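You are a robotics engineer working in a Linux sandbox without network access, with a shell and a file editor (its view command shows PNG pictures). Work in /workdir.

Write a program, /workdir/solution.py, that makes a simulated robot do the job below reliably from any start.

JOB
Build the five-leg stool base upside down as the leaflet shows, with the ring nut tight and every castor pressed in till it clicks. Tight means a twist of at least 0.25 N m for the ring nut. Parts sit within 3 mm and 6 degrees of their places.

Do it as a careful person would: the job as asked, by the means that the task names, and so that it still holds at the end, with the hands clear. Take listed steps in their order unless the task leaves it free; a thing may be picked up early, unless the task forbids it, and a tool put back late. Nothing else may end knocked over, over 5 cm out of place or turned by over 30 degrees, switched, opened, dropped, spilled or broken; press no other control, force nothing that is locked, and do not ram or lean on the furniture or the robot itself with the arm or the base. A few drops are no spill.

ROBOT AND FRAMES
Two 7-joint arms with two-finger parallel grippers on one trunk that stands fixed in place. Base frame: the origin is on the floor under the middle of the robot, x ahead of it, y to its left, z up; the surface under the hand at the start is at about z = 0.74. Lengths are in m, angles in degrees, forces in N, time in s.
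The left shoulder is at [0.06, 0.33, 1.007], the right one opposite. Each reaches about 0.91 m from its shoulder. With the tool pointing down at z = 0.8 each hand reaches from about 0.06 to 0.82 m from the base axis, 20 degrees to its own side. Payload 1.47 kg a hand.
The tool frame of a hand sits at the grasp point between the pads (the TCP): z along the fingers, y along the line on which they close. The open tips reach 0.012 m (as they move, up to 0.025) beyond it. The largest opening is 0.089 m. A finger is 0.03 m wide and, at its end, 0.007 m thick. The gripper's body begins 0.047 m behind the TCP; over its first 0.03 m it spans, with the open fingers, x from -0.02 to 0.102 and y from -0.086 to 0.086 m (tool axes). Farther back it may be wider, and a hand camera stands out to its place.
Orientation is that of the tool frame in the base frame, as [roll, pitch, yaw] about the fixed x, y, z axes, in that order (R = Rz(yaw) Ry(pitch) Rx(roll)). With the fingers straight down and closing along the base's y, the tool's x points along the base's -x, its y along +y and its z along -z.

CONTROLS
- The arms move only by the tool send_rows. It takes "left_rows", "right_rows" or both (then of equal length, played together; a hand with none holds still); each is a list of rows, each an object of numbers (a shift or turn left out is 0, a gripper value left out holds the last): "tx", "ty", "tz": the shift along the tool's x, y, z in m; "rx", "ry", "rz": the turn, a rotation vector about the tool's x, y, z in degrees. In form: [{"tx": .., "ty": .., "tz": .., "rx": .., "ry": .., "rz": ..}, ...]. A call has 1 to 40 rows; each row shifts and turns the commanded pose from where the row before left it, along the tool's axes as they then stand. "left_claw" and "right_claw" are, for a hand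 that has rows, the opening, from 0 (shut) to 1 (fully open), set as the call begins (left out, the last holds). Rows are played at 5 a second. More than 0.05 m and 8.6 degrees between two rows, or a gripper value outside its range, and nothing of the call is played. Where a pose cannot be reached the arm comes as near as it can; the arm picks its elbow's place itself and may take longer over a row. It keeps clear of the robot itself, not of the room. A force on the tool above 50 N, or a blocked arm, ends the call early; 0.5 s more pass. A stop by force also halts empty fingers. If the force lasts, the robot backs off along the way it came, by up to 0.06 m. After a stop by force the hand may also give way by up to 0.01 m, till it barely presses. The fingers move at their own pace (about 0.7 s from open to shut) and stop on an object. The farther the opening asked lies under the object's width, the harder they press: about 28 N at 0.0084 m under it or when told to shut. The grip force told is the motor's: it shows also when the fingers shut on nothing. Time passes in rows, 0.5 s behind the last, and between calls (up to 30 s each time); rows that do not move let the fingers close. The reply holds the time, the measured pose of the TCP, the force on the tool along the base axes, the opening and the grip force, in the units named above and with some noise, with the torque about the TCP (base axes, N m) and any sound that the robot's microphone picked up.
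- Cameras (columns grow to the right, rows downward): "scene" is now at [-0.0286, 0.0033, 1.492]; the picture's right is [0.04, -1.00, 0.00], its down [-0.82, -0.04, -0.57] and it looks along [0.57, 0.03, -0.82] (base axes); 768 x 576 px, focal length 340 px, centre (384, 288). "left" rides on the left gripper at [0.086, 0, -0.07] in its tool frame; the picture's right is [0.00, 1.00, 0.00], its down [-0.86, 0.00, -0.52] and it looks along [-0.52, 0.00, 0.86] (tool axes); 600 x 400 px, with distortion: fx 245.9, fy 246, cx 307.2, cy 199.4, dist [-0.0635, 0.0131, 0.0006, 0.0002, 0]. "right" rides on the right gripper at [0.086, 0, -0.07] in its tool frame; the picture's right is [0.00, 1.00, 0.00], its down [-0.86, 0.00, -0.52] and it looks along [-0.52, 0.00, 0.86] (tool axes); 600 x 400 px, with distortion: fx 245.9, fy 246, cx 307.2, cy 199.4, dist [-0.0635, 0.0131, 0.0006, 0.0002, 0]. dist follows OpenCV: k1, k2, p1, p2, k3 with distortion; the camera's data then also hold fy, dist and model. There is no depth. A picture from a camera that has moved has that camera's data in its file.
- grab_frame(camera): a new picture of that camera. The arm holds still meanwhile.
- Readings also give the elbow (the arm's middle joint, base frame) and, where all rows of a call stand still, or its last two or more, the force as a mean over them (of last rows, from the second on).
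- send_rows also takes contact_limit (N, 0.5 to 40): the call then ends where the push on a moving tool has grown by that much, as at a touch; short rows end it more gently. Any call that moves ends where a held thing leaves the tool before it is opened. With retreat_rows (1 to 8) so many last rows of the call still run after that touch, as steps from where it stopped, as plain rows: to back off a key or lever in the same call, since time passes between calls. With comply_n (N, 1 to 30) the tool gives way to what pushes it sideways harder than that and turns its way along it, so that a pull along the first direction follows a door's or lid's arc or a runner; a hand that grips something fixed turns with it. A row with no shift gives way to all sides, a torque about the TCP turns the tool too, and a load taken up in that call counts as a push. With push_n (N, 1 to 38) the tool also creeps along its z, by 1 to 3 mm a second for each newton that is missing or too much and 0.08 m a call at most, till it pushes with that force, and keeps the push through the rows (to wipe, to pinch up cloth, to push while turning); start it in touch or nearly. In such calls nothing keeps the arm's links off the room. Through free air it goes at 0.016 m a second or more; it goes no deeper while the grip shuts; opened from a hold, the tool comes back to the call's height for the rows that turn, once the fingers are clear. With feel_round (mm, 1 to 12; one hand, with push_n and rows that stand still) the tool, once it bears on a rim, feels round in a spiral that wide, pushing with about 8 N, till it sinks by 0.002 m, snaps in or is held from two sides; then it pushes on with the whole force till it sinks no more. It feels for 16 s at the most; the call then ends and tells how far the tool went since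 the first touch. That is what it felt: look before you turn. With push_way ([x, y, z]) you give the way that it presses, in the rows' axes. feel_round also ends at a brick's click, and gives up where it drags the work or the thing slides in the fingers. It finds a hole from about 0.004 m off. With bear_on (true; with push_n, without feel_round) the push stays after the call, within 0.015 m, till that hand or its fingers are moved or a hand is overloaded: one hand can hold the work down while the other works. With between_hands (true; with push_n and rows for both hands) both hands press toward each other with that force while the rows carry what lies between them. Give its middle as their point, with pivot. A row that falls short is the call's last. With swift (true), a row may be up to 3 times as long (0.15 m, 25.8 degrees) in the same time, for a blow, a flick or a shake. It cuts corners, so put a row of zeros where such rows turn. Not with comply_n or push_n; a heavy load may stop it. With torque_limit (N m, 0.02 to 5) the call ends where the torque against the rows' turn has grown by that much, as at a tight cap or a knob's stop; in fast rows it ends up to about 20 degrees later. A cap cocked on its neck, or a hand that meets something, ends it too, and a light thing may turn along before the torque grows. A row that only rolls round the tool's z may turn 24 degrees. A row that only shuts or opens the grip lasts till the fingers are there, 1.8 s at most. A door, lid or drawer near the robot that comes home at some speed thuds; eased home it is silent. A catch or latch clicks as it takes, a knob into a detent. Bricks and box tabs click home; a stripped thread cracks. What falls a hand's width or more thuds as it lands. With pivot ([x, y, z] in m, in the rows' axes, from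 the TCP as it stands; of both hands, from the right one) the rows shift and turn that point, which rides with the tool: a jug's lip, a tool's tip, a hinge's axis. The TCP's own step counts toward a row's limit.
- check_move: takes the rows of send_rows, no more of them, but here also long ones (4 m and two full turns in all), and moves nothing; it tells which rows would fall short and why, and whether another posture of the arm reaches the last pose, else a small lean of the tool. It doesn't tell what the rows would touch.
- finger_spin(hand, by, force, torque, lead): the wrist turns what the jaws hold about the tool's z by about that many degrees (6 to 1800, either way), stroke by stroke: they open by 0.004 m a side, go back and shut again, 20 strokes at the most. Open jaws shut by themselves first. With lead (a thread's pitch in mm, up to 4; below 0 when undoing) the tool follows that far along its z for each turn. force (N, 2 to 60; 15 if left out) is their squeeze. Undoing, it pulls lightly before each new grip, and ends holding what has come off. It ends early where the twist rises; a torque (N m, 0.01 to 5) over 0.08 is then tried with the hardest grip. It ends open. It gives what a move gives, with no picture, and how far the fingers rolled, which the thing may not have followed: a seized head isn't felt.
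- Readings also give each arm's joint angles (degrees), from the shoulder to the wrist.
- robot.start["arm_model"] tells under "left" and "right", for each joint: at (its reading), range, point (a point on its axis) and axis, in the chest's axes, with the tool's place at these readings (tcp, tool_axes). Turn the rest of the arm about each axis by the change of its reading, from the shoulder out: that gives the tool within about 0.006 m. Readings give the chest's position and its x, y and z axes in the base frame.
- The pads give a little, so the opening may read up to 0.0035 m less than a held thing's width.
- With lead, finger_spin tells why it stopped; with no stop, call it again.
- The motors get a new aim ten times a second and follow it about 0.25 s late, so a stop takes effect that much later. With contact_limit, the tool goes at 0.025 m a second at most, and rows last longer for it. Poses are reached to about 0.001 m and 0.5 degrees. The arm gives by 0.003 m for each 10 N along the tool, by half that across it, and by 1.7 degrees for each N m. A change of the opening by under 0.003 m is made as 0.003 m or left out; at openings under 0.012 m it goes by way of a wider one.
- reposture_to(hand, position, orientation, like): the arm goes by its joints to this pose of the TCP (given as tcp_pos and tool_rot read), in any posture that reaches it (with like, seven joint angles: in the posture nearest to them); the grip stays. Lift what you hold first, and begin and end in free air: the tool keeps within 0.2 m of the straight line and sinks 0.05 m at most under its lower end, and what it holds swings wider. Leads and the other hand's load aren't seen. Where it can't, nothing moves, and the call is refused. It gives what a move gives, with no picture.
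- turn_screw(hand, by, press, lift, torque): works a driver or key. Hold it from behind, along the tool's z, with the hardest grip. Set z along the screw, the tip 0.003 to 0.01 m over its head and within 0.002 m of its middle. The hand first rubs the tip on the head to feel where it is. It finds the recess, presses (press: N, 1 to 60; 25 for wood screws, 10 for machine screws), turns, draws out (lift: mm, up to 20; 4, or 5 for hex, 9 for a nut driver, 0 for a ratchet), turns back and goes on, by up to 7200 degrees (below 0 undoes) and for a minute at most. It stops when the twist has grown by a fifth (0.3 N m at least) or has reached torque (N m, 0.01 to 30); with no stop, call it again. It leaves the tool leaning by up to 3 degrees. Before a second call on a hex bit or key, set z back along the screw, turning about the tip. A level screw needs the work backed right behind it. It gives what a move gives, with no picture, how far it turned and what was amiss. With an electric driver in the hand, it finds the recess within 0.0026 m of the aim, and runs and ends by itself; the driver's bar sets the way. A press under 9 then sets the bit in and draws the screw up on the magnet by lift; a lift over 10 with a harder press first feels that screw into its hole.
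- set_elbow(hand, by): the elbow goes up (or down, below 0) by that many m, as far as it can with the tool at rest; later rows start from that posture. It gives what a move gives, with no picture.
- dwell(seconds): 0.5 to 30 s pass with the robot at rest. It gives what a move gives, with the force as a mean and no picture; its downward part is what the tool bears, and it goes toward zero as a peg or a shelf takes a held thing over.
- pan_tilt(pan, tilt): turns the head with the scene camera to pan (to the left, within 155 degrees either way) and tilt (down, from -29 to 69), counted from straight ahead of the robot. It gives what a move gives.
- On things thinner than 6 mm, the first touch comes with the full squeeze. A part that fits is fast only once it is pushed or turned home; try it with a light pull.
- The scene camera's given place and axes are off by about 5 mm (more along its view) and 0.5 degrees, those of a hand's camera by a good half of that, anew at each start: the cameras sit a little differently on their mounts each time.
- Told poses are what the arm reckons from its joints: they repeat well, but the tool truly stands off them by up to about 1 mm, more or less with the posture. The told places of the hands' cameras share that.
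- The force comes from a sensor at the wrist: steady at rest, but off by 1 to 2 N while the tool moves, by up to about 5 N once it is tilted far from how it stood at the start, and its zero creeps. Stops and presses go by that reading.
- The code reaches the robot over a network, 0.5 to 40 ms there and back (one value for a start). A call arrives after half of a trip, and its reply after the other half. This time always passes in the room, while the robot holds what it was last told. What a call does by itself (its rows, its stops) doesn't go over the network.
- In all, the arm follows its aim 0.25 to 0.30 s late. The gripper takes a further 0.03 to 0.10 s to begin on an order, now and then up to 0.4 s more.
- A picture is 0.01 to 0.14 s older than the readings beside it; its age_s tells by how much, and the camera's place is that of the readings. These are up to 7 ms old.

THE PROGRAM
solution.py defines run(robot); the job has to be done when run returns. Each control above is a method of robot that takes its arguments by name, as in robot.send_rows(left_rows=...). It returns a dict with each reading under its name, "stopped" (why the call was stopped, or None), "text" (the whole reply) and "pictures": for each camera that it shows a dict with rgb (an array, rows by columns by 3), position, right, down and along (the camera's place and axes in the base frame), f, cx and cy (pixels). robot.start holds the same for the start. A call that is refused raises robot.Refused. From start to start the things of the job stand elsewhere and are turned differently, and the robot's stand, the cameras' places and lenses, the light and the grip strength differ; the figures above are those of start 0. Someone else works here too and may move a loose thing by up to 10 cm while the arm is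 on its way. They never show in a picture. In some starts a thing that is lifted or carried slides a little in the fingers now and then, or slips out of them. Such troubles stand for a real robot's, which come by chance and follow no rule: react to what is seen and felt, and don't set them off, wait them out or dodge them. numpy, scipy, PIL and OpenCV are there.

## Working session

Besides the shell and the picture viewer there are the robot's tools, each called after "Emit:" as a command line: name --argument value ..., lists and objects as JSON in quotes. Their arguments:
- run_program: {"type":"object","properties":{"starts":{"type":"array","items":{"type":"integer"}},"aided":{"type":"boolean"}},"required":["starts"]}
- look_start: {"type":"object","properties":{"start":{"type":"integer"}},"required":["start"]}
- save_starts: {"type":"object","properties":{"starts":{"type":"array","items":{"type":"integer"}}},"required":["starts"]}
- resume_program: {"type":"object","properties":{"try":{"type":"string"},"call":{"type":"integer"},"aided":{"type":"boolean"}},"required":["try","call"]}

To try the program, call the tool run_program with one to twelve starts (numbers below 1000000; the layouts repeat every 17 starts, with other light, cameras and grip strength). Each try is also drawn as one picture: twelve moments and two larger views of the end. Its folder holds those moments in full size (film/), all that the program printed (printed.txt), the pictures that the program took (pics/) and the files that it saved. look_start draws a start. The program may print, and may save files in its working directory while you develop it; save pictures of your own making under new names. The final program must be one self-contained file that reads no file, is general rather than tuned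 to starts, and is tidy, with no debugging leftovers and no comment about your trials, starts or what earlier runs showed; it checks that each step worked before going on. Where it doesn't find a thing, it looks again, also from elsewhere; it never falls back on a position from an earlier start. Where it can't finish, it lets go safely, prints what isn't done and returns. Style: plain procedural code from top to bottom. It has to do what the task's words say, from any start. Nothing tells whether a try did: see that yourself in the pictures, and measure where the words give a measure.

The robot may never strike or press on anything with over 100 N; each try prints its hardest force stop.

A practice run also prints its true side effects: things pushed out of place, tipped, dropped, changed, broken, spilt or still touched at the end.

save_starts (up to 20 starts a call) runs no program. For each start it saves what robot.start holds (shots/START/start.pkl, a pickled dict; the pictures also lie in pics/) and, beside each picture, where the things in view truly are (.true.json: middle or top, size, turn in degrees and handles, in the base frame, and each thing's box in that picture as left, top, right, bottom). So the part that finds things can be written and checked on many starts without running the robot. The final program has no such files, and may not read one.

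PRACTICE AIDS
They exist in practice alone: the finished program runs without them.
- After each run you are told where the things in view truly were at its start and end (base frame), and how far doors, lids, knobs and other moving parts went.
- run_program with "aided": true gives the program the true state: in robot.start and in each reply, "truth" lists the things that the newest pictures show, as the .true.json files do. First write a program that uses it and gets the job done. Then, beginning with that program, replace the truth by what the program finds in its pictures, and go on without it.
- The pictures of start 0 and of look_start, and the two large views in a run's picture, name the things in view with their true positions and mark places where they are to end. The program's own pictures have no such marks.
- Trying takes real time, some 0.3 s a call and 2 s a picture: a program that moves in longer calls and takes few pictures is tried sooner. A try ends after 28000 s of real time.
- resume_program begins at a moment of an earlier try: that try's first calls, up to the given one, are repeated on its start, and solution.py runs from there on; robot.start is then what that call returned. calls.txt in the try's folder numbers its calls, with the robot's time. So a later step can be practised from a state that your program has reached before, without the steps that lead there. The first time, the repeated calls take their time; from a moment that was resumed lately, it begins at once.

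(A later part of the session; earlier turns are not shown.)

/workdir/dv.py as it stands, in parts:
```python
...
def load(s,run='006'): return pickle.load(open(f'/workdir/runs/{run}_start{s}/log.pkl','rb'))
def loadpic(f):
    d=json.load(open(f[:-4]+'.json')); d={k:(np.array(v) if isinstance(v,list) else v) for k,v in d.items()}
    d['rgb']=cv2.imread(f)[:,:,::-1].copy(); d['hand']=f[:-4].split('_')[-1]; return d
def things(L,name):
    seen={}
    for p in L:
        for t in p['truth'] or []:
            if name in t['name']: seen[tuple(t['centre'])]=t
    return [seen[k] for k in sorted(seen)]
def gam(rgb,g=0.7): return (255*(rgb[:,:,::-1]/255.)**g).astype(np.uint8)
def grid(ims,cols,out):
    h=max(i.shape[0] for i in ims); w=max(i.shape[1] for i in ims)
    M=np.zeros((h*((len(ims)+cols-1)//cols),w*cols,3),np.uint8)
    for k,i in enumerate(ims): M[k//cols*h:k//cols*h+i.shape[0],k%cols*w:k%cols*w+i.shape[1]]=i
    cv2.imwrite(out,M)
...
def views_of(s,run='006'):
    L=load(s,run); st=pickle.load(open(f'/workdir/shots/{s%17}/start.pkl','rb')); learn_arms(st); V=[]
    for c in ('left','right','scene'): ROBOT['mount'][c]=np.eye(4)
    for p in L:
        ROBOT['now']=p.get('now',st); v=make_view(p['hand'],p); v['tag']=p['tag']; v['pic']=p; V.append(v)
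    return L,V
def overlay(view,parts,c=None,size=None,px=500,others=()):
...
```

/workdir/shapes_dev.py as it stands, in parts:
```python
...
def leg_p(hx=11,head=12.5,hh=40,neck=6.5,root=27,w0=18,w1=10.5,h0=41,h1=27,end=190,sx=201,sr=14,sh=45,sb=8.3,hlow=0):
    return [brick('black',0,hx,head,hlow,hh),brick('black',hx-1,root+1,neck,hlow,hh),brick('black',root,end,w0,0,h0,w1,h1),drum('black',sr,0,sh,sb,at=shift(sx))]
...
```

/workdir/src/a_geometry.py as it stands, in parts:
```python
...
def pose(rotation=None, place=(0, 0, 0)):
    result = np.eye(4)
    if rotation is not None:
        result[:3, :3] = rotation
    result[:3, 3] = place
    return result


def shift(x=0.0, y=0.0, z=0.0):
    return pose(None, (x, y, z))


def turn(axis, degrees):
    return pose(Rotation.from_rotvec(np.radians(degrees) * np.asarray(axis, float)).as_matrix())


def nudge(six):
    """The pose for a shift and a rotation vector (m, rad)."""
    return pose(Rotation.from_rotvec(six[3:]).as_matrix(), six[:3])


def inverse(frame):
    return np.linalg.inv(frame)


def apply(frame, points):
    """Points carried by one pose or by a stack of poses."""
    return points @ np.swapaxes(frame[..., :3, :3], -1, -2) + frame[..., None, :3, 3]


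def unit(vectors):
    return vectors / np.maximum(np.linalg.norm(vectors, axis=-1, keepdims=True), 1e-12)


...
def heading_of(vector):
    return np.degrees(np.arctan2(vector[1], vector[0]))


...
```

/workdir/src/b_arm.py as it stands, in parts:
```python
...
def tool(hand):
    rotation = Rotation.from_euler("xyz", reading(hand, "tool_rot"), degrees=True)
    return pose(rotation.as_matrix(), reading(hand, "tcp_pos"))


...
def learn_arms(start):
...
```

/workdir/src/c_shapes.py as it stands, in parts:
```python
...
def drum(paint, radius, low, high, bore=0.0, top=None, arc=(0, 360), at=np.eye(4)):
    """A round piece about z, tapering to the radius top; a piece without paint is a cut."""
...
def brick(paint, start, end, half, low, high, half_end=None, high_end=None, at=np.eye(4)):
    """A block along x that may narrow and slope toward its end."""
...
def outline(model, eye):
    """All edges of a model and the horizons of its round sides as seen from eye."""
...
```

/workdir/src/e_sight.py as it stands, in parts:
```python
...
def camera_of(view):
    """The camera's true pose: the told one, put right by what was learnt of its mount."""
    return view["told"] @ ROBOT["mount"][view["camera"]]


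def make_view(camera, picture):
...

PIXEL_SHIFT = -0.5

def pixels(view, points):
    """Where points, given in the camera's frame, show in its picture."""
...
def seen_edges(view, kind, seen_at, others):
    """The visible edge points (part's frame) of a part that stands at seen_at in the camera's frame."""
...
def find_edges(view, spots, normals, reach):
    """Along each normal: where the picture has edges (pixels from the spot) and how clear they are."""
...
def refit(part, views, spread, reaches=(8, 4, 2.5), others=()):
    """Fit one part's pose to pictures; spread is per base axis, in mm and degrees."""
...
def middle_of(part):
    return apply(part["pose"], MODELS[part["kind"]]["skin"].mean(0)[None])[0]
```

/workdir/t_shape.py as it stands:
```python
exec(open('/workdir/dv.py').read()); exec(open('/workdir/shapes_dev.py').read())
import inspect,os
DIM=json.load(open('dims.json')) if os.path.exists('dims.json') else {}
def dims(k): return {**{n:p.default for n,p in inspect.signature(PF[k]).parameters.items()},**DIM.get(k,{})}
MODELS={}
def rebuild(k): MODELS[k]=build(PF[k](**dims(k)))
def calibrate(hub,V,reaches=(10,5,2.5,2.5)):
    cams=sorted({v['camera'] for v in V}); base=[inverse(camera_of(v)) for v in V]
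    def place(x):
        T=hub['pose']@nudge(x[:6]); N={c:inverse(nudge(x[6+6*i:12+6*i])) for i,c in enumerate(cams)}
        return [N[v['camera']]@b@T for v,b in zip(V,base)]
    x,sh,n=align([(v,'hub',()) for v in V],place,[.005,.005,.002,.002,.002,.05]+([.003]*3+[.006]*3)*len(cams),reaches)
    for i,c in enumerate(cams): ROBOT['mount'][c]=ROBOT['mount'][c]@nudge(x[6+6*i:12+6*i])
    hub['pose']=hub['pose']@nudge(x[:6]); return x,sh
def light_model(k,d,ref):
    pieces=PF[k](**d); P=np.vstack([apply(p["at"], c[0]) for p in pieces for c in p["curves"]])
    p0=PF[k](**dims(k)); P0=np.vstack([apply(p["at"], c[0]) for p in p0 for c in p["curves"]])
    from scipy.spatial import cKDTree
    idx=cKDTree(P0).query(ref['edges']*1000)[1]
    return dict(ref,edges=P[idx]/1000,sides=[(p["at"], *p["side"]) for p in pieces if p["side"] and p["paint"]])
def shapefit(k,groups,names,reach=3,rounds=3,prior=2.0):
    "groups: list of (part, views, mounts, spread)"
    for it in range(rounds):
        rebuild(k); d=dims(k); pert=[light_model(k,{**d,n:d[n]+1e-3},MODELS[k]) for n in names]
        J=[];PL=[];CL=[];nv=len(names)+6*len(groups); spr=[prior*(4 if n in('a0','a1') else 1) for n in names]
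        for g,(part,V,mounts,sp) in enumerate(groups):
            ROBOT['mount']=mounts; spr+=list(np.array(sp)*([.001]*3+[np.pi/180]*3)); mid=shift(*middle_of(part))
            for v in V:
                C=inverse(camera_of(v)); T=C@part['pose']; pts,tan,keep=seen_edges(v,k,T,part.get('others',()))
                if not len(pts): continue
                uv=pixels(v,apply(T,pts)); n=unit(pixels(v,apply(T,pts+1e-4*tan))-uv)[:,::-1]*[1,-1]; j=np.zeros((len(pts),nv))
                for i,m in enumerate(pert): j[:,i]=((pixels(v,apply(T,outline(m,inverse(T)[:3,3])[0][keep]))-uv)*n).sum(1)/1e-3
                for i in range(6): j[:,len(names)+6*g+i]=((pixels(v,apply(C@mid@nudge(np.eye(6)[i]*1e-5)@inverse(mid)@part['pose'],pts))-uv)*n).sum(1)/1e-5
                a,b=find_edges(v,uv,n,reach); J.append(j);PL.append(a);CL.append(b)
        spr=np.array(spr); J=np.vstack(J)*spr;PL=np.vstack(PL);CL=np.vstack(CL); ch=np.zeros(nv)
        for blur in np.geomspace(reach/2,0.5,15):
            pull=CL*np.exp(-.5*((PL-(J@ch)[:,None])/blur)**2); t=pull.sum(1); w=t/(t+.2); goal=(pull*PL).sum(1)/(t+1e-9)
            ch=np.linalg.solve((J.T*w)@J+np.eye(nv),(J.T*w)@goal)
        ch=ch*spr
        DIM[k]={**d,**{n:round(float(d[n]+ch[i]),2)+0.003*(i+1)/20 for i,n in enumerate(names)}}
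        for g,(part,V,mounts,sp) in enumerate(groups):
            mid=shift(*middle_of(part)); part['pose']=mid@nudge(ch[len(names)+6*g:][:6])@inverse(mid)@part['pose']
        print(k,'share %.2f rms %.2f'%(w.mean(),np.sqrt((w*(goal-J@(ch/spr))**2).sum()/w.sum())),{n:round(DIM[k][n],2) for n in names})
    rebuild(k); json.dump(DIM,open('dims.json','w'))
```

View /workdir/start0/pics/000_scene.png

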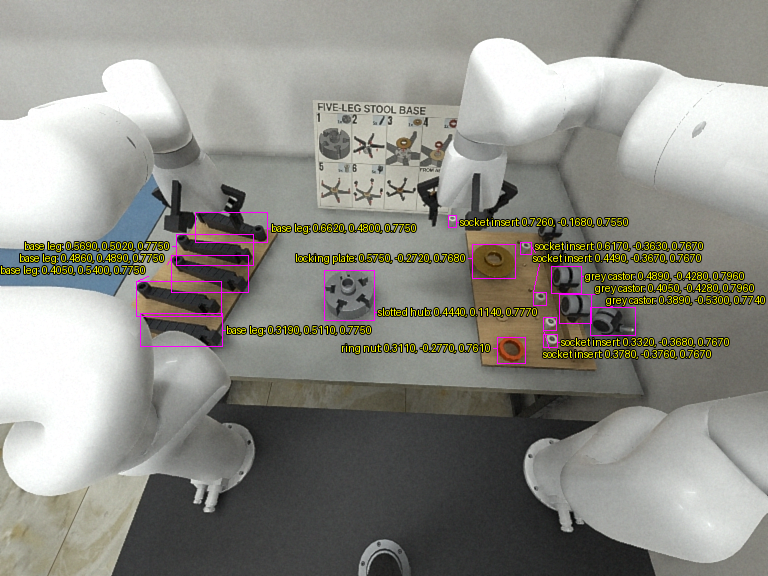

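View /workdir/v/leaf.png

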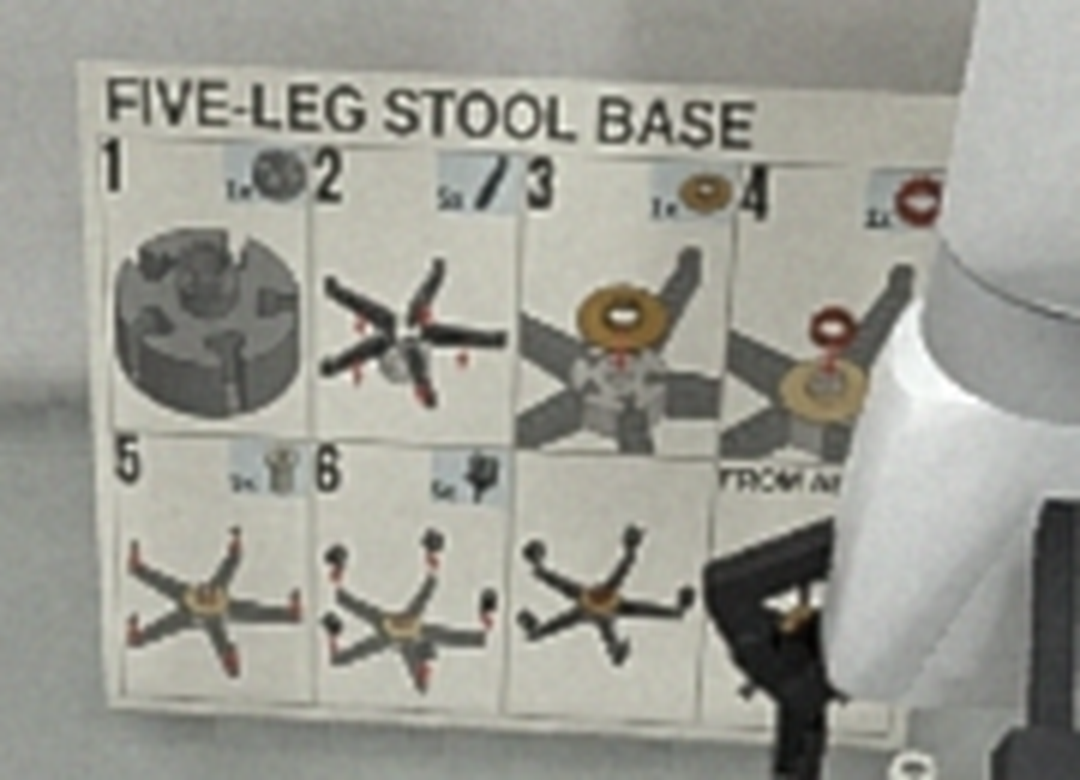

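```bash
cd /workdir && cat > t1.py <<'E'
exec(open('t_shape.py').read())
DIM['hub']={**dims('hub'),'H':45,'boss':19.5,'bore':14,'btop':18,'floor':5}
rebuild('hub')
G=[]
for s in (0,3,7,11,13,16):
    L,V=views_of(s); t=things(L,'hub')[0]; Vh=[v for v in V if v['tag']=='hub']
    hub={'kind':'hub','pose':shift(t['centre'][0],t['centre'][1],0.74)@turn(Z,t['yaw']+18 if 'yaw' in t else t['turn']+18)}
    x,sh=calibrate(hub,Vh); print(s,len(Vh),round(sh,2),np.round(hub['pose'][:3,3]-[*t['centre'][:2],0.74],4),np.round(x[6:]*1000,1))
    G.append((hub,Vh,dict(ROBOT['mount']),[1,1,1,.1,.1,1]))
    if s==0: print(t); grid([overlay(v,[hub],middle_of(hub),0.16,500) for v in Vh[:6]],3,'v/a.png')
E
python t1.py
```

```text
0 8 0.56 [ 0.0004 -0.0004  0.0008] [-4.2  1.1  0.4  2.6 -1.   3.5 -1.9 -3.1  2.8  7.2 -1.2  0.2]
{'name': 'slotted hub', 'centre': [0.444, 0.114, 0.777], 'size': [0.124, 0.124, 0.075], 'yaw': 144.0, 'tilt': 0, 'foot_top_z': [0.74, 0.815]}
3 7 0.59 [-0.0006  0.0007  0.001 ] [ 1.4  0.9  0.5  3.4  2.8  1.7 -1.1 -1.8 -1.1  0.1  3.4 -0.3]
7 5 0.6 [-0.     -0.0005  0.0004] [ 3.  -1.8 -0.4  5.3  0.3 -1.9 -0.2  0.8 -0.7 -1.   1.8  3.4]
11 8 0.58 [-0.0009  0.0003  0.0007] [-0.5  2.5 -3.4  5.1  0.9 -3.7  1.3  1.6 -1.4  0.1  0.2  4.8]
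13 8 0.6 [ 0.0004 -0.0002  0.0012] [-1.1  1.4  1.8  6.6 -3.5  0.2 -2.6  0.9 -4.6  1.2 -0.8 -2.5]
16 5 0.63 [-0.0002  0.0004  0.0013] [-1.1  4.4  3.7  4.8 -3.5  1.4 -1.4  1.7 -1.3  3.3  0.8  0.5]
```

View /workdir/v/a.png

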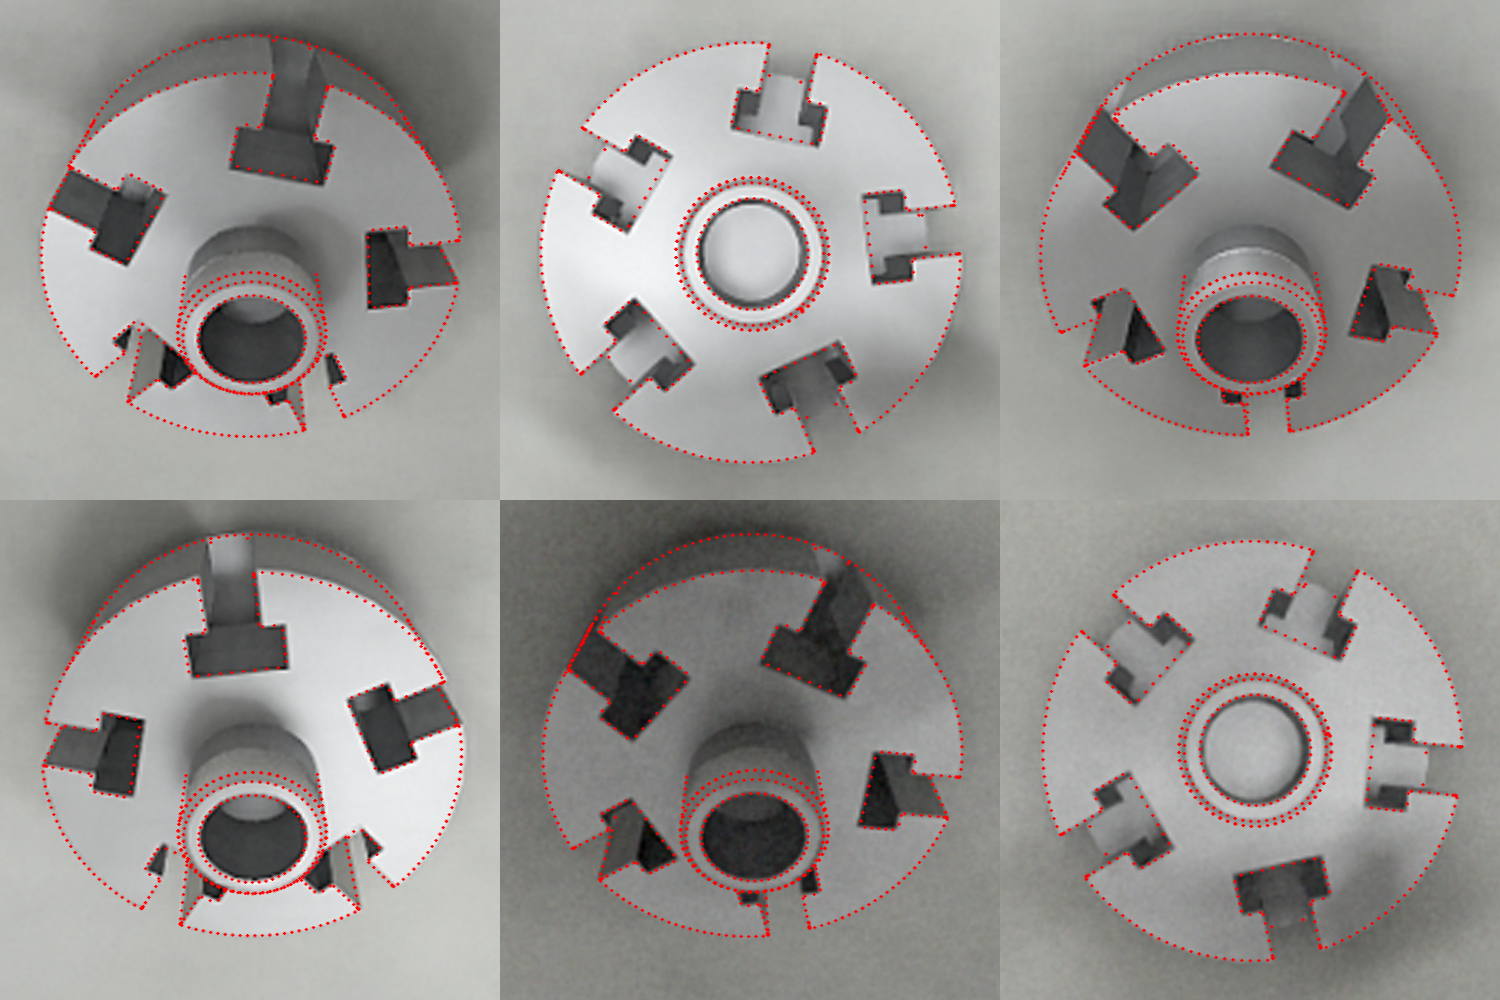

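```bash
cd /workdir && cat > t2.py <<'E'
exec(open('t_shape.py').read())
def jointfit(k,groups,names,reach=2.5,rounds=3):
    for it in range(rounds):
        rebuild(k); d=dims(k); pert=[light_model(k,{**d,n:d[n]+1e-3},MODELS[k]) for n in names]
        J=[];PL=[];CL=[];n0=len(names)+2;nv=n0+18*len(groups); spr=[2.0]*len(names)+[1,1]; cur=[0]*n0
        for g,(part,V,mounts,sp) in enumerate(groups):
            ROBOT['mount']=mounts; spr+=list(np.array(sp)*([.001]*3+[np.pi/180]*3))+([.0025]*3+[.004]*3)*2; mid=shift(*middle_of(part))
            cur+=[0,0,part['pose'][2,3]-0.74,0,0,0]
            for c in HANDS: cur+=[*mounts[c][:3,3],*Rotation.from_matrix(mounts[c][:3,:3]).as_rotvec()]
            for v in V:
                C=inverse(camera_of(v)); T=C@part['pose']; pts,tan,keep=seen_edges(v,k,T,())
                uv=pixels(v,apply(T,pts)); n=unit(pixels(v,apply(T,pts+1e-4*tan))-uv)[:,::-1]*[1,-1]; j=np.zeros((len(pts),nv))
                for i,m in enumerate(pert): j[:,i]=((pixels(v,apply(T,outline(m,inverse(T)[:3,3])[0][keep]))-uv)*n).sum(1)/1e-3
                j[:,n0-2:n0]=n
                for i in range(6):
                    N=nudge(np.eye(6)[i]*1e-5)
                    j[:,n0+18*g+i]=((pixels(v,apply(C@mid@N@inverse(mid)@part['pose'],pts))-uv)*n).sum(1)/1e-5
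                    j[:,n0+18*g+6+6*HANDS.index(v['camera'])+i]=((pixels(v,apply(inverse(N)@T,pts))-uv)*n).sum(1)/1e-5
                a,b=find_edges(v,uv,n,reach); J.append(j);PL.append(a);CL.append(b)
        spr=np.array(spr); J=np.vstack(J)*spr;PL=np.vstack(PL);CL=np.vstack(CL); ch=np.zeros(nv); cur=np.array(cur)/spr
        for blur in np.geomspace(reach/2,0.5,10):
            pull=CL*np.exp(-.5*((PL-(J@ch)[:,None])/blur)**2); t=pull.sum(1); w=t/(t+.2); goal=(pull*PL).sum(1)/(t+1e-9)
            ch=np.linalg.solve((J.T*w)@J/2+np.eye(nv),(J.T*w)@goal/2-cur)
        rms=np.sqrt((w*(goal-J@ch)**2).sum()/w.sum()); ch=ch*spr
        DIM[k]={**d,**{n:round(float(d[n]+ch[i]),2)+0.003*(i+1)/20 for i,n in enumerate(names)}}
        for g,(part,V,mounts,sp) in enumerate(groups):
            mid=shift(*middle_of(part)); part['pose']=mid@nudge(ch[n0+18*g:][:6])@inverse(mid)@part['pose']
            for i,c in enumerate(HANDS): mounts[c]=mounts[c]@nudge(ch[n0+18*g+6+6*i:][:6])
            for v in V: v['centre']=v['centre']+ch[n0-2:n0]
        print(k,'share %.2f rms %.2f'%(w.mean(),rms),{n:round(DIM[k][n],2) for n in names},'pix',ch[n0-2:n0].round(2))
    rebuild(k)
DIM['hub']={**dims('hub'),'H':46,'boss':18,'bore':14,'btop':17.5,'floor':5}
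rebuild('hub')
G=[];S=(0,2,3,5,7,8,11,12,13,14,16);TR=[]
for s in S:
    L,V=views_of(s); t=things(L,'hub')[0]; Vh=[v for v in V if v['tag']=='hub']; del V,L
    hub={'kind':'hub','pose':shift(t['centre'][0],t['centre'][1],0.74)@turn(Z,t['yaw']+18)}
    x,sh=calibrate(hub,Vh); TR.append(t)
    G.append((hub,Vh,dict(ROBOT['mount']),[1,1,.3,.1,.1,1]))
jointfit('hub',G,['R','H','boss','top','bore','btop','neck','head','r0','r1','floor'],rounds=4)
for s,t,(hub,V,m,_) in zip(S,TR,G):
    print(s,len(V),np.round((hub['pose'][:3,3]-[*t['centre'][:2],0.74])*1000,1),round((heading_of(hub['pose'][:3,0])-t['yaw']+180)%360-180,1),[np.round([*m[c][:3,3]*1000,*Rotation.from_matrix(m[c][:3,:3]).as_rotvec()*1000],1) for c in HANDS])
pickle.dump({s:(g[0],g[2]) for s,g in zip(S,G)},open('cal.pkl','wb')); json.dump(DIM,open('dims.json','w'))
E
time python t2.py
```

```text
hub share 0.61 rms 0.39 {'R': 62.0, 'H': 45.97, 'boss': 19.13, 'top': 75.76, 'bore': 13.85, 'btop': 17.16, 'neck': 7.28, 'head': 13.15, 'r0': 34.16, 'r1': 46.4, 'floor': 7.19} pix [0.01 0.98]
hub share 0.59 rms 0.39 {'R': 62.0, 'H': 45.98, 'boss': 19.41, 'top': 75.71, 'bore': 13.85, 'btop': 17.15, 'neck': 7.26, 'head': 13.15, 'r0': 34.15, 'r1': 46.4, 'floor': 7.52} pix [-0.    0.09]
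hub share 0.59 rms 0.39 {'R': 62.0, 'H': 45.99, 'boss': 19.42, 'top': 75.7, 'bore': 13.85, 'btop': 17.15, 'neck': 7.27, 'head': 13.15, 'r0': 34.15, 'r1': 46.4, 'floor': 7.6} pix [ 0.01 -0.02]Traceback (most recent call last):
  File "/workdir/t2.py", line 40, in <module>
    jointfit('hub',G,['R','H','boss','top','bore','btop','neck','head','r0','r1','floor'],rounds=4)
    ~~~~~~~~^^^^^^^^^^^^^^^^^^^^^^^^^^^^^^^^^^^^^^^^^^^^^^^^^^^^^^^^^^^^^^^^^^^^^^^^^^^^^^^^^^^^^^^
  File "/workdir/t2.py", line 4, in jointfit
    rebuild(k); d=dims(k); pert=[light_model(k,{**d,n:d[n]+1e-3},MODELS[k]) for n in names]
                                 ~~~~~~~~~~~^^^^^^^^^^^^^^^^^^^^^^^^^^^^^^^
  File "<string>", line 20, in light_model
IndexError: index 1929 is out of bounds for axis 0 with size 1925

real	0m13.559s
user	0m16.482s
sys	0m1.089s
```

```bash
cd /workdir && sed -i 's/+0.003\*(i+1)\/20/+np.random.uniform(-.004,.004)/' t_shape.py t2.py && sed -i 's/d\[n\]+1e-3/d[n]+1e-6/; s/sum(1)\/1e-3/sum(1)\/1e-6/' t_shape.py t2.py && cat >> t2.py <<'E'
for s,g in zip(S,G): print(s,[(v['pic']['cx'],v['pic']['cy'],v['pic']['f']) for v in (g[1][0],g[1][-1])])
E
time python t2.py
```

```text
hub share 0.61 rms 0.39 {'R': 62.0, 'H': 45.97, 'boss': 19.13, 'top': 75.76, 'bore': 13.85, 'btop': 17.15, 'neck': 7.28, 'head': 13.14, 'r0': 34.16, 'r1': 46.4, 'floor': 7.19} pix [0.01 0.98]
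hub share 0.59 rms 0.39 {'R': 62.0, 'H': 45.98, 'boss': 19.41, 'top': 75.71, 'bore': 13.85, 'btop': 17.15, 'neck': 7.26, 'head': 13.15, 'r0': 34.15, 'r1': 46.4, 'floor': 7.52} pix [-0.    0.09]
hub share 0.58 rms 0.39 {'R': 62.0, 'H': 45.99, 'boss': 19.42, 'top': 75.7, 'bore': 13.85, 'btop': 17.15, 'neck': 7.27, 'head': 13.15, 'r0': 34.15, 'r1': 46.4, 'floor': 7.59} pix [ 0.01 -0.02]
hub share 0.58 rms 0.39 {'R': 62.0, 'H': 45.99, 'boss': 19.42, 'top': 75.7, 'bore': 13.85, 'btop': 17.15, 'neck': 7.27, 'head': 13.15, 'r0': 34.15, 'r1': 46.4, 'floor': 7.59} pix [ 0.01 -0.01]
0 8 [ 0.2 -0.5  0. ] 18.4 [array([-3.3,  1.7,  0.8,  0.9, -3.6,  1. ]), array([-1.9, -2.2,  3.2,  6.6, -0.8, -2. ])]
2 8 [-0.3 -0.2  0.4] 17.9 [array([-1.1,  0.7, -6.3,  0.9,  1.9, -0.6]), array([ 3.2,  0.7,  3.1, -1.3,  3.7,  0.5])]
3 7 [-0.6  0.7 -0. ] 18.0 [array([1.5, 1. , 1.2, 0.4, 2.4, 1.7]), array([-0.9, -1.1, -0.4, -0.6,  2.3, -0.3])]
5 5 [1.3 0.  0.7] 18.5 [array([-2.7,  1.3, -4.2, -1.5, -2.3,  0.7]), array([ 1.7, -1.2, -2.9,  0.5,  2.2,  0. ])]
7 5 [-0.1 -0.5 -0.4] 18.5 [array([ 3. , -1.5,  0.1,  2.4,  0.5, -1.1]), array([-0.1,  1.2, -0.2, -2.7,  1.2,  3.1])]
8 8 [ 0.  -1.5 -0.5] 17.7 [array([-0.3,  0.2,  0.9,  0.3, -2.2, -1.1]), array([-2.1,  1.7,  4.4, -4.1, -7.8, -0.2])]
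11 8 [-0.9  0.4 -0.3] 17.9 [array([-0.4,  2.6, -2.8,  1.8,  0.6, -2.6]), array([ 1.2,  2.1, -0.7, -1.5,  0.6,  4.6])]
12 5 [1.1 0.5 0.7] 18.3 [array([-4.4, -1. , -7.2, -0.4, -0.6, -1.3]), array([-0.6, -2.1, -3.1,  2.3, -0. ,  0.9])]
13 8 [ 0.3 -0.2  0.2] 17.8 [array([-1.7,  1.3,  2.4,  2.7, -0.8, -0.1]), array([-2.5,  1.5, -4. , -0. , -1. , -2.8])]
14 5 [ 0.2 -0.9 -0.6] 18.0 [array([-1.5,  3.9, -6.3,  3.6,  0.8, -1.6]), array([-0.4,  2.4, -7.8, -0.7,  1.3,  2.6])]
16 5 [-0.2  0.4  0.3] 17.7 [array([-1.2,  4.7,  4.3,  2. , -2.8,  0.5]), array([-1.4,  2. , -0.4,  0.6,  0.6, -0.5])]
0 [(307.2, 199.4, 245.9), (307.2, 199.4, 245.9)]
2 [(307.2, 199.4, 245.9), (307.2, 199.4, 245.9)]
3 [(307.2, 199.4, 245.9), (307.2, 199.4, 245.9)]
5 [(307.2, 199.4, 245.9), (307.2, 199.4, 245.9)]
7 [(307.2, 199.4, 245.9), (307.2, 199.4, 245.9)]
8 [(307.2, 199.4, 245.9), (307.2, 199.4, 245.9)]
11 [(307.2, 199.4, 245.9), (307.2, 199.4, 245.9)]
12 [(307.2, 199.4, 245.9), (307.2, 199.4, 245.9)]
13 [(307.2, 199.4, 245.9), (307.2, 199.4, 245.9)]
14 [(307.2, 199.4, 245.9), (307.2, 199.4, 245.9)]
16 [(307.2, 199.4, 245.9), (307.2, 199.4, 245.9)]
real	0m16.050s
user	0m19.779s
sys	0m1.171s
```

```bash
cd /workdir && sed -i 's/^PIXEL_SHIFT = -0.5/PIXEL_SHIFT = np.array([-0.5, 0.55])/' src/e_sight.py && cat >> t_shape.py <<'E'
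CAL=pickle.load(open('/workdir/cal.pkl','rb')) if os.path.exists('/workdir/cal.pkl') else {}
NOM=pose(np.array([[0,1,0],[-0.855,0,-0.518],[-0.518,0,0.855]]).T,[0.086,0,-0.07])
def file_views(run):
    st=pickle.load(open('/workdir/shots/0/start.pkl','rb')); learn_arms(st); ROBOT['now']=st; V=[]
    for f in sorted(glob.glob(f'/workdir/runs/{run}/pics/*.png')):
        p=loadpic(f)
        if p['hand']=='scene' or '/000_' in f: continue
        v=make_view(p['hand'],p); v['pic']=p; v['name']=f.split('/')[-1][:3]
        v['hands']={p['hand']:(v['told']@inverse(NOM),0.0889,None)}; V.append(v)
    return V
E
cat > t1.py <<'E'
exec(open('t_shape.py').read())
V=file_views('003_start0'); ROBOT['mount']=CAL[0][1]
grid([cv2.putText(cv2.resize(gam(v['pic']['rgb']),(450,300)),v['name'],(5,20),0,.7,(0,0,255),2) for v in V],4,'v/a.png')
L=load(0)
for p in L[1:30:5]:
    ROBOT['now']=p['now']; v=make_view(p['hand'],p)
    if p['hand']!='scene': print(p['hand'],np.round(inverse(tool(p['hand']))@v['told'],4)[:3].tolist())
E
python t1.py
```

```text
left [[0.0008, -0.8565, -0.5162, 0.0867], [1.0, 0.0008, 0.0001, -0.0003], [0.0003, -0.5162, 0.8565, -0.0706]]
right [[0.0007, -0.8559, -0.5172, 0.086], [1.0, 0.0007, 0.0003, 0.0006], [0.0001, -0.5172, 0.8559, -0.0707]]
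right [[-0.0003, -0.8565, -0.5161, 0.0858], [1.0, -0.0006, 0.0005, 0.0002], [-0.0007, -0.5161, 0.8565, -0.071]]
right [[-0.0, -0.8557, -0.5174, 0.0859], [1.0, 0.0001, -0.0002, -0.0007], [0.0002, -0.5174, 0.8557, -0.0709]]
left [[-0.0005, -0.8563, -0.5164, 0.0868], [1.0, -0.001, 0.0006, 0.0001], [-0.001, -0.5164, 0.8563, -0.0705]]
```

View /workdir/v/a.png

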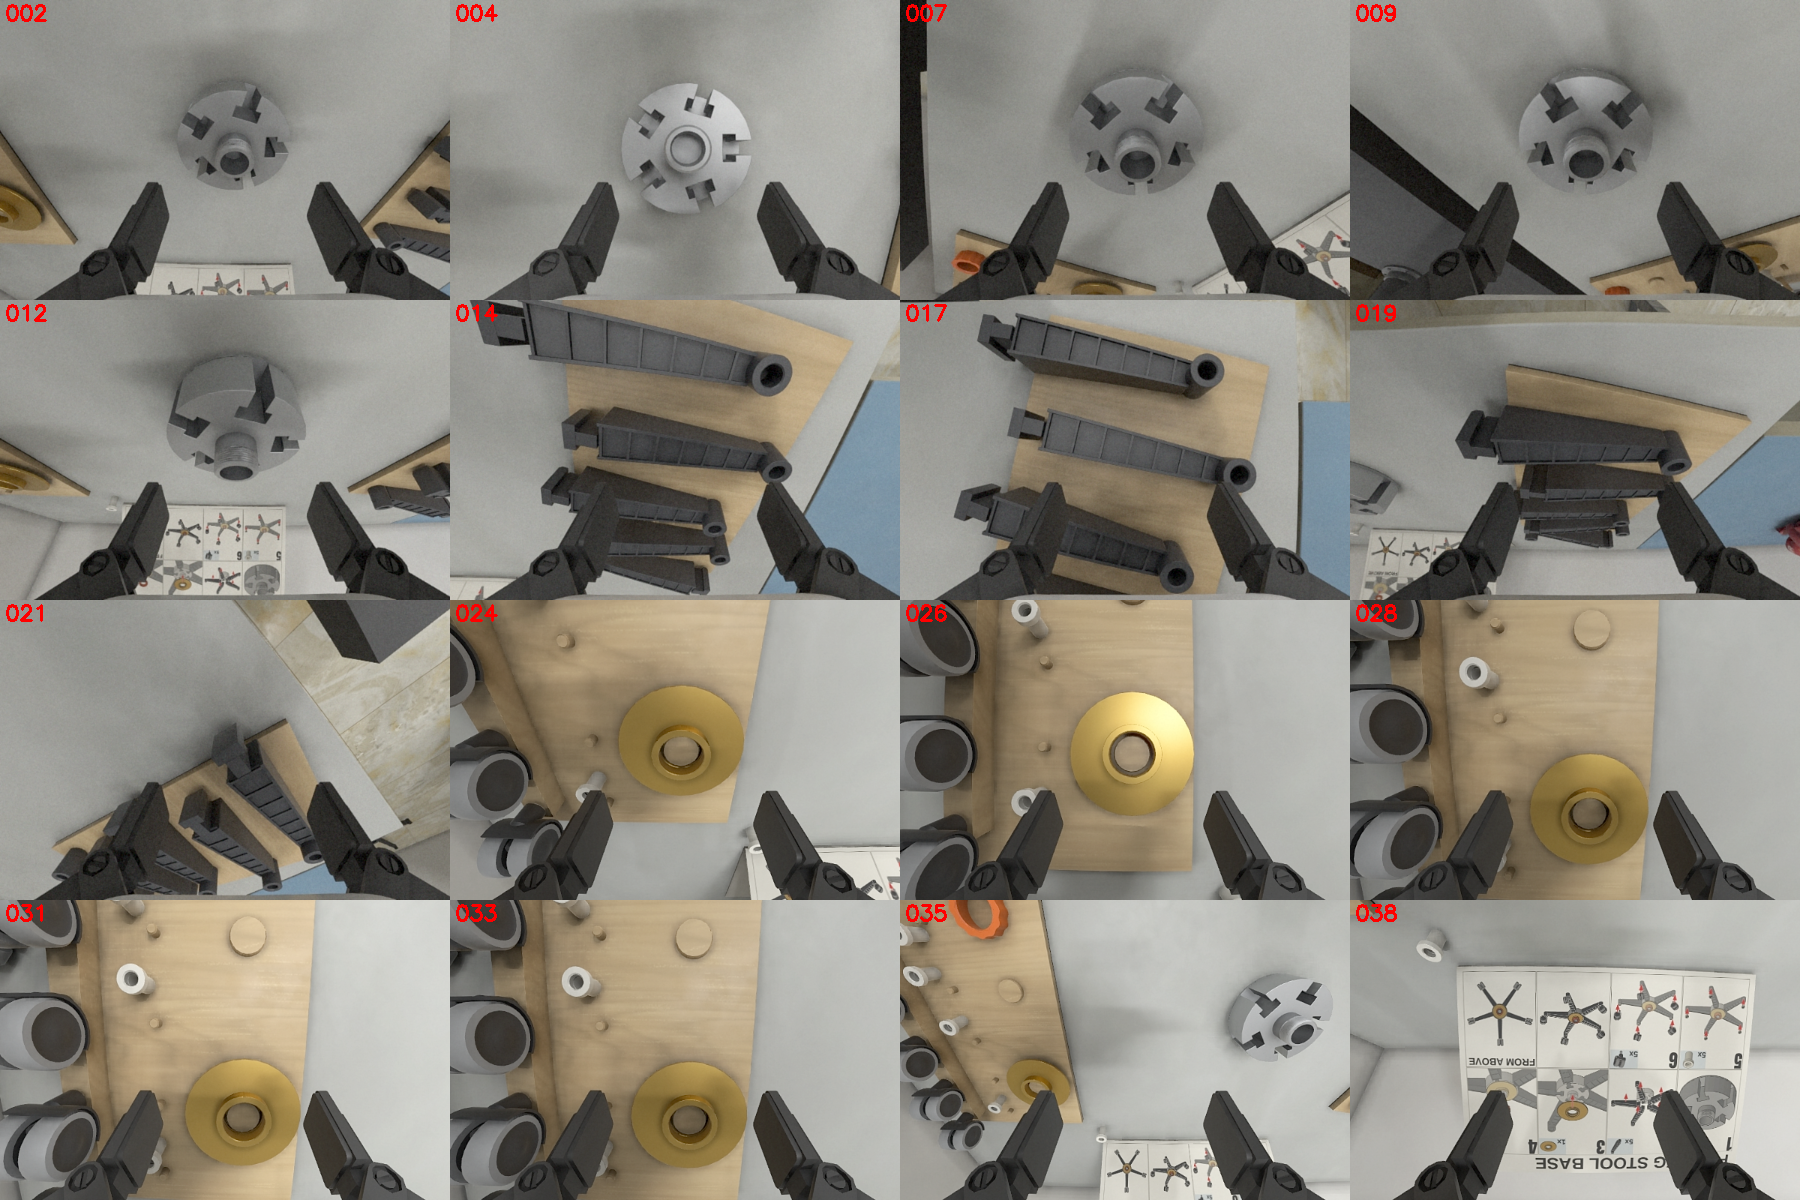

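```bash
cd /workdir && cat > t1.py <<'E'
exec(open('t_shape.py').read())
M=[]
for s in range(17):
    st=pickle.load(open(f'/workdir/shots/{s}/start.pkl','rb')); ROBOT['now']=st
    for h in HANDS: M.append(inverse(tool(h))@make_view(h,st['pictures'][h])['told'])
print(np.round(np.mean(M,0),5),np.round(np.std(M,0),5))
V={v['name']:v for v in file_views('003_start0')}; ROBOT['mount']=CAL[0][1]
def z(n,x,y,w,h,s): return cv2.resize(gam(V[n]['pic']['rgb'][y:y+h,x:x+w],0.5),None,fx=s,fy=s,interpolation=cv2.INTER_CUBIC)
grid([z('014',20,0,460,260,2),z('017',60,0,460,260,2),z('019',110,90,380,170,2.4),z('021',250,130,300,220,2)],2,'v/a.png')
E
python t1.py
```

```text
[[-1.9000e-04 -8.5592e-01 -5.1710e-01  8.6260e-02]
 [ 1.0000e+00 -6.0000e-05 -2.7000e-04 -6.0000e-05]
 [ 2.0000e-04 -5.1710e-01  8.5592e-01 -7.0720e-02]
 [ 0.0000e+00  0.0000e+00  0.0000e+00  1.0000e+00]] [[0.00074 0.00041 0.00067 0.0005 ]
 [0.      0.00068 0.0009  0.00051]
 [0.00085 0.00067 0.00041 0.00022]
 [0.      0.      0.      0.     ]]
```

View /workdir/v/a.png

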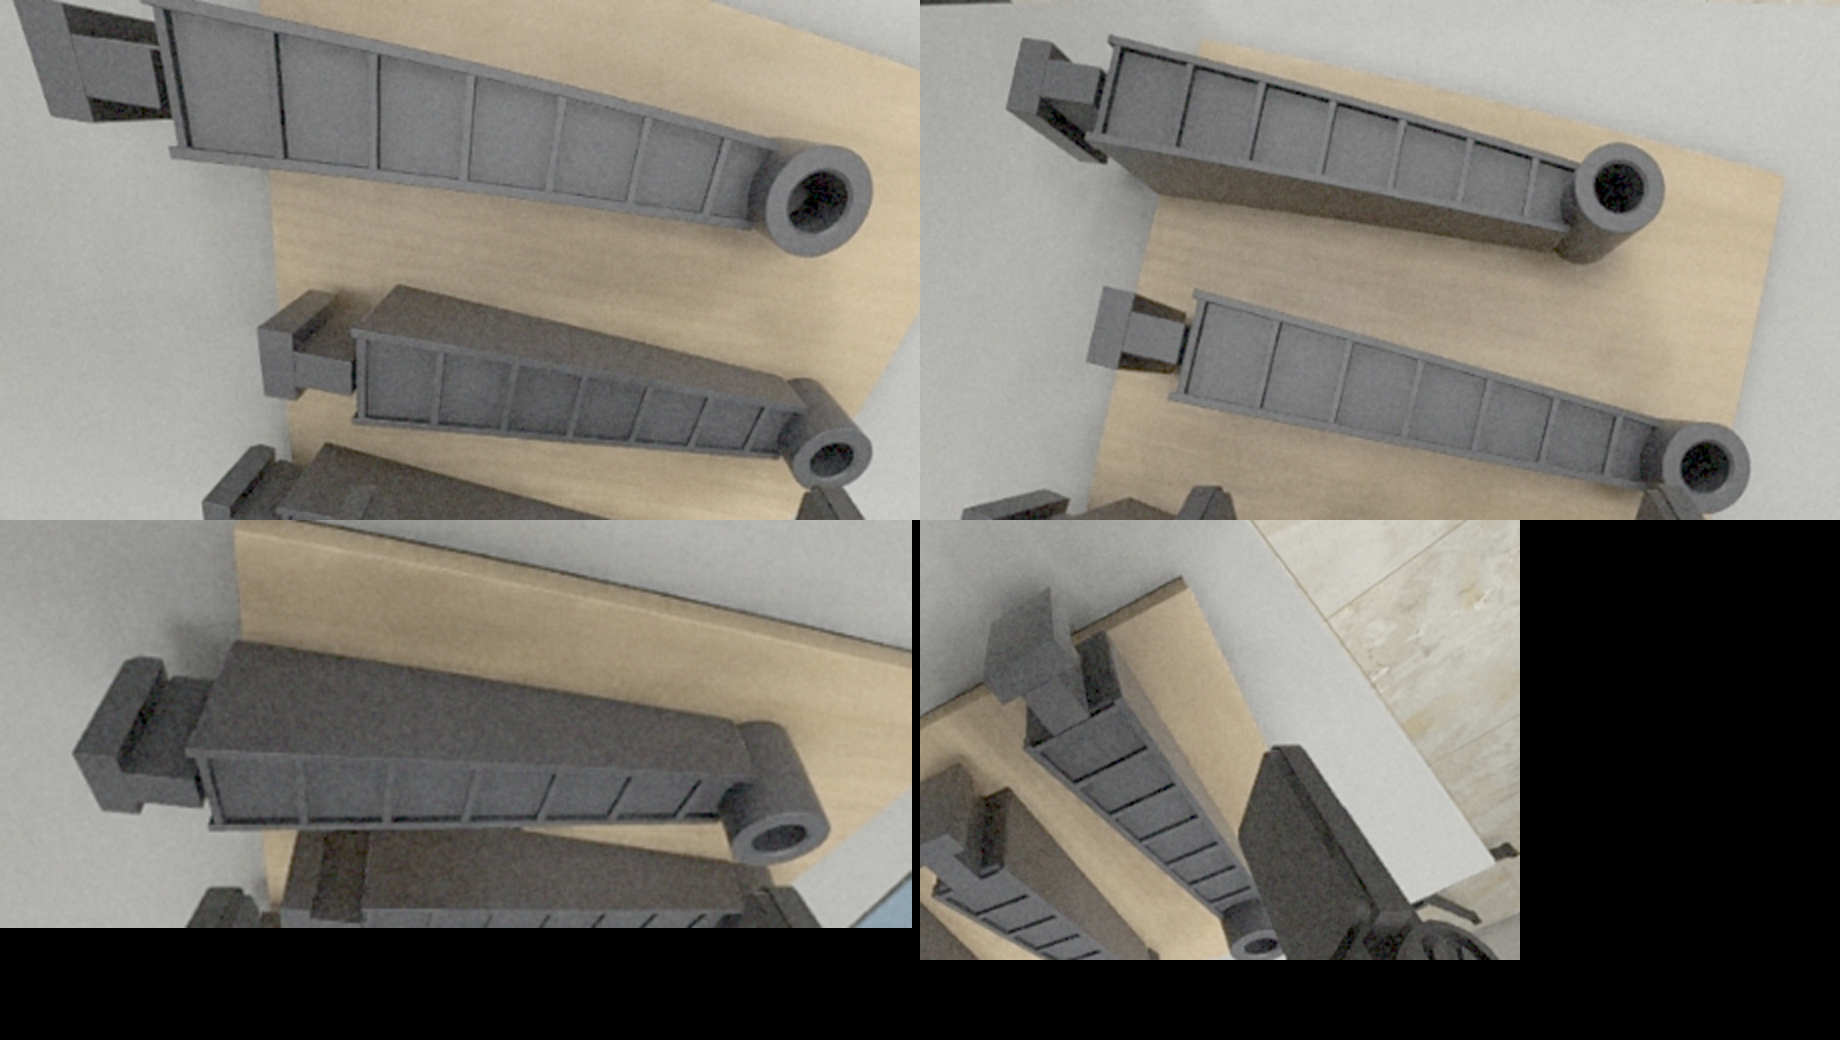

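```bash
cd /workdir && python - <<'E'
s=open('shapes_dev.py').read()
import re
s=re.sub(r"def leg_p.*?\n.*?\n", """def leg_p(hx=11,head=12.5,hh=39.5,neck=6.5,root=28,w0=18,w1=10.5,h0=45,h1=28,end=190,sx=201,sr=14,sh=45,sb=8.3,hlow=4,nlow=6,nend=27):
    return [brick('black',0,hx,head,hlow,hh),brick('black',hx-1,root+1,neck,nlow,hh),brick('black',root,end,w0,0,h0,w1,h1),drum('black',sr,0,sh,at=shift(sx)),drum(None,sb,8,sh,at=shift(sx))]
""",s,1)
open('shapes_dev.py','w').write(s)
E
cat > t1.py <<'E'
exec(open('t_shape.py').read())
st=pickle.load(open(f'/workdir/shots/0/start.pkl','rb')); print(st['arm_model']['left']['range'])
V={v['name']:v for v in file_views('003_start0')}; ROBOT['mount']=CAL[0][1]; rebuild('leg')
L,VS=views_of(0); ROBOT['mount']=CAL[0][1]
Vs=[V[n] for n in ('014','017','019','021')]+[v for v in VS if v['tag']=='survey' and v['camera']=='left']
legs=[]
for t in things(L,'leg'):
    c=[refit({'kind':'leg','pose':shift(*t['centre'][:2],0.752)@turn(Z,t['yaw']+a)@shift(-0.1075)},Vs,[2,2,.2,.1,.1,1],(4,2.5)) for a in (0,180)]
    print(t['yaw'],[round(x['share'],2) for x in c]); legs.append(max(c,key=lambda x:x['share']))
for l in legs: l['others']=[o for o in legs if o is not l]
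G=[(l,Vs,CAL[0][1],[1,1,.1,.05,.05,1]) for l in legs]
shapefit('leg',G,['hx','head','hh','neck','root','w0','w1','h0','h1','sx','sr','sh','sb','hlow','nlow'],reach=4,rounds=2)
shapefit('leg',G,['hx','head','hh','neck','root','w0','w1','h0','h1','sx','sr','sh','sb','hlow','nlow'],reach=2.5,rounds=2)
for l,t in zip(legs,things(L,'leg')): print(np.round(apply(l['pose'],np.array([[.1075,0,.023]]))[0]-t['centre'],4),round(heading_of(l['pose'][:3,0]),1),t['yaw'])
P=lambda l,x: apply(l['pose'],np.array([[x,0,.025]]))[0]
grid([overlay(V[n],[legs[k]],P(legs[k],x),0.09,450) for n,k in (('014',1),('017',0),('017',1),('019',0)) for x in (0.025,0.19)]+[overlay(V['021'],[legs[k]],P(legs[k],0.02),0.09,450) for k in (0,1)],4,'v/a.png')
E
python t1.py
```

```text
[[-175.0, 175.0], [-116.0, 118.0], [-175.0, 175.0], [-3.0, 181.0], [-175.0, 175.0], [-95.0, 178.0], [-175.0, 175.0]]
80.0 [0.19, 0.15]
77.0 [0.2, 0.18]
71.0 [0.21, 0.15]
77.0 [0.24, 0.18]
-107.0 [0.24, 0.2]
leg share 0.23 rms 0.56 {'hx': 9.66, 'head': 13.08, 'hh': 38.64, 'neck': 6.79, 'root': 29.04, 'w0': 17.94, 'w1': 13.46, 'h0': 44.75, 'h1': 25.14, 'sx': 203.31, 'sr': 12.46, 'sh': 41.62, 'sb': 10.89, 'hlow': 7.96, 'nlow': 3.46}
leg share 0.25 rms 0.57 {'hx': 9.33, 'head': 13.1, 'hh': 38.94, 'neck': 6.82, 'root': 29.24, 'w0': 18.26, 'w1': 13.95, 'h0': 45.05, 'h1': 25.35, 'sx': 205.02, 'sr': 11.88, 'sh': 40.51, 'sb': 11.35, 'hlow': 11.41, 'nlow': 1.99}
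leg share 0.26 rms 0.55 {'hx': 9.42, 'head': 13.16, 'hh': 38.59, 'neck': 6.82, 'root': 29.25, 'w0': 18.37, 'w1': 13.92, 'h0': 44.79, 'h1': 25.76, 'sx': 205.57, 'sr': 11.79, 'sh': 40.09, 'sb': 11.53, 'hlow': 11.92, 'nlow': 1.41}
leg share 0.25 rms 0.55 {'hx': 9.6, 'head': 13.16, 'hh': 38.89, 'neck': 6.76, 'root': 29.48, 'w0': 18.36, 'w1': 13.88, 'h0': 44.89, 'h1': 25.82, 'sx': 205.33, 'sr': 11.77, 'sh': 40.65, 'sb': 11.43, 'hlow': 11.9, 'nlow': -1.66}
[-0.0039 -0.004   0.0002] 79.8 80.0
[-0.0032 -0.0039  0.0004] 77.1 77.0
[-0.0005 -0.004  -0.0008] 73.0 71.0
[ 0.0005 -0.0047 -0.0005] 76.8 77.0
[-0.0023 -0.0002 -0.0007] -105.9 -107.0<stdin>:3: DeprecationWarning: 'count' is passed as positional argument
```

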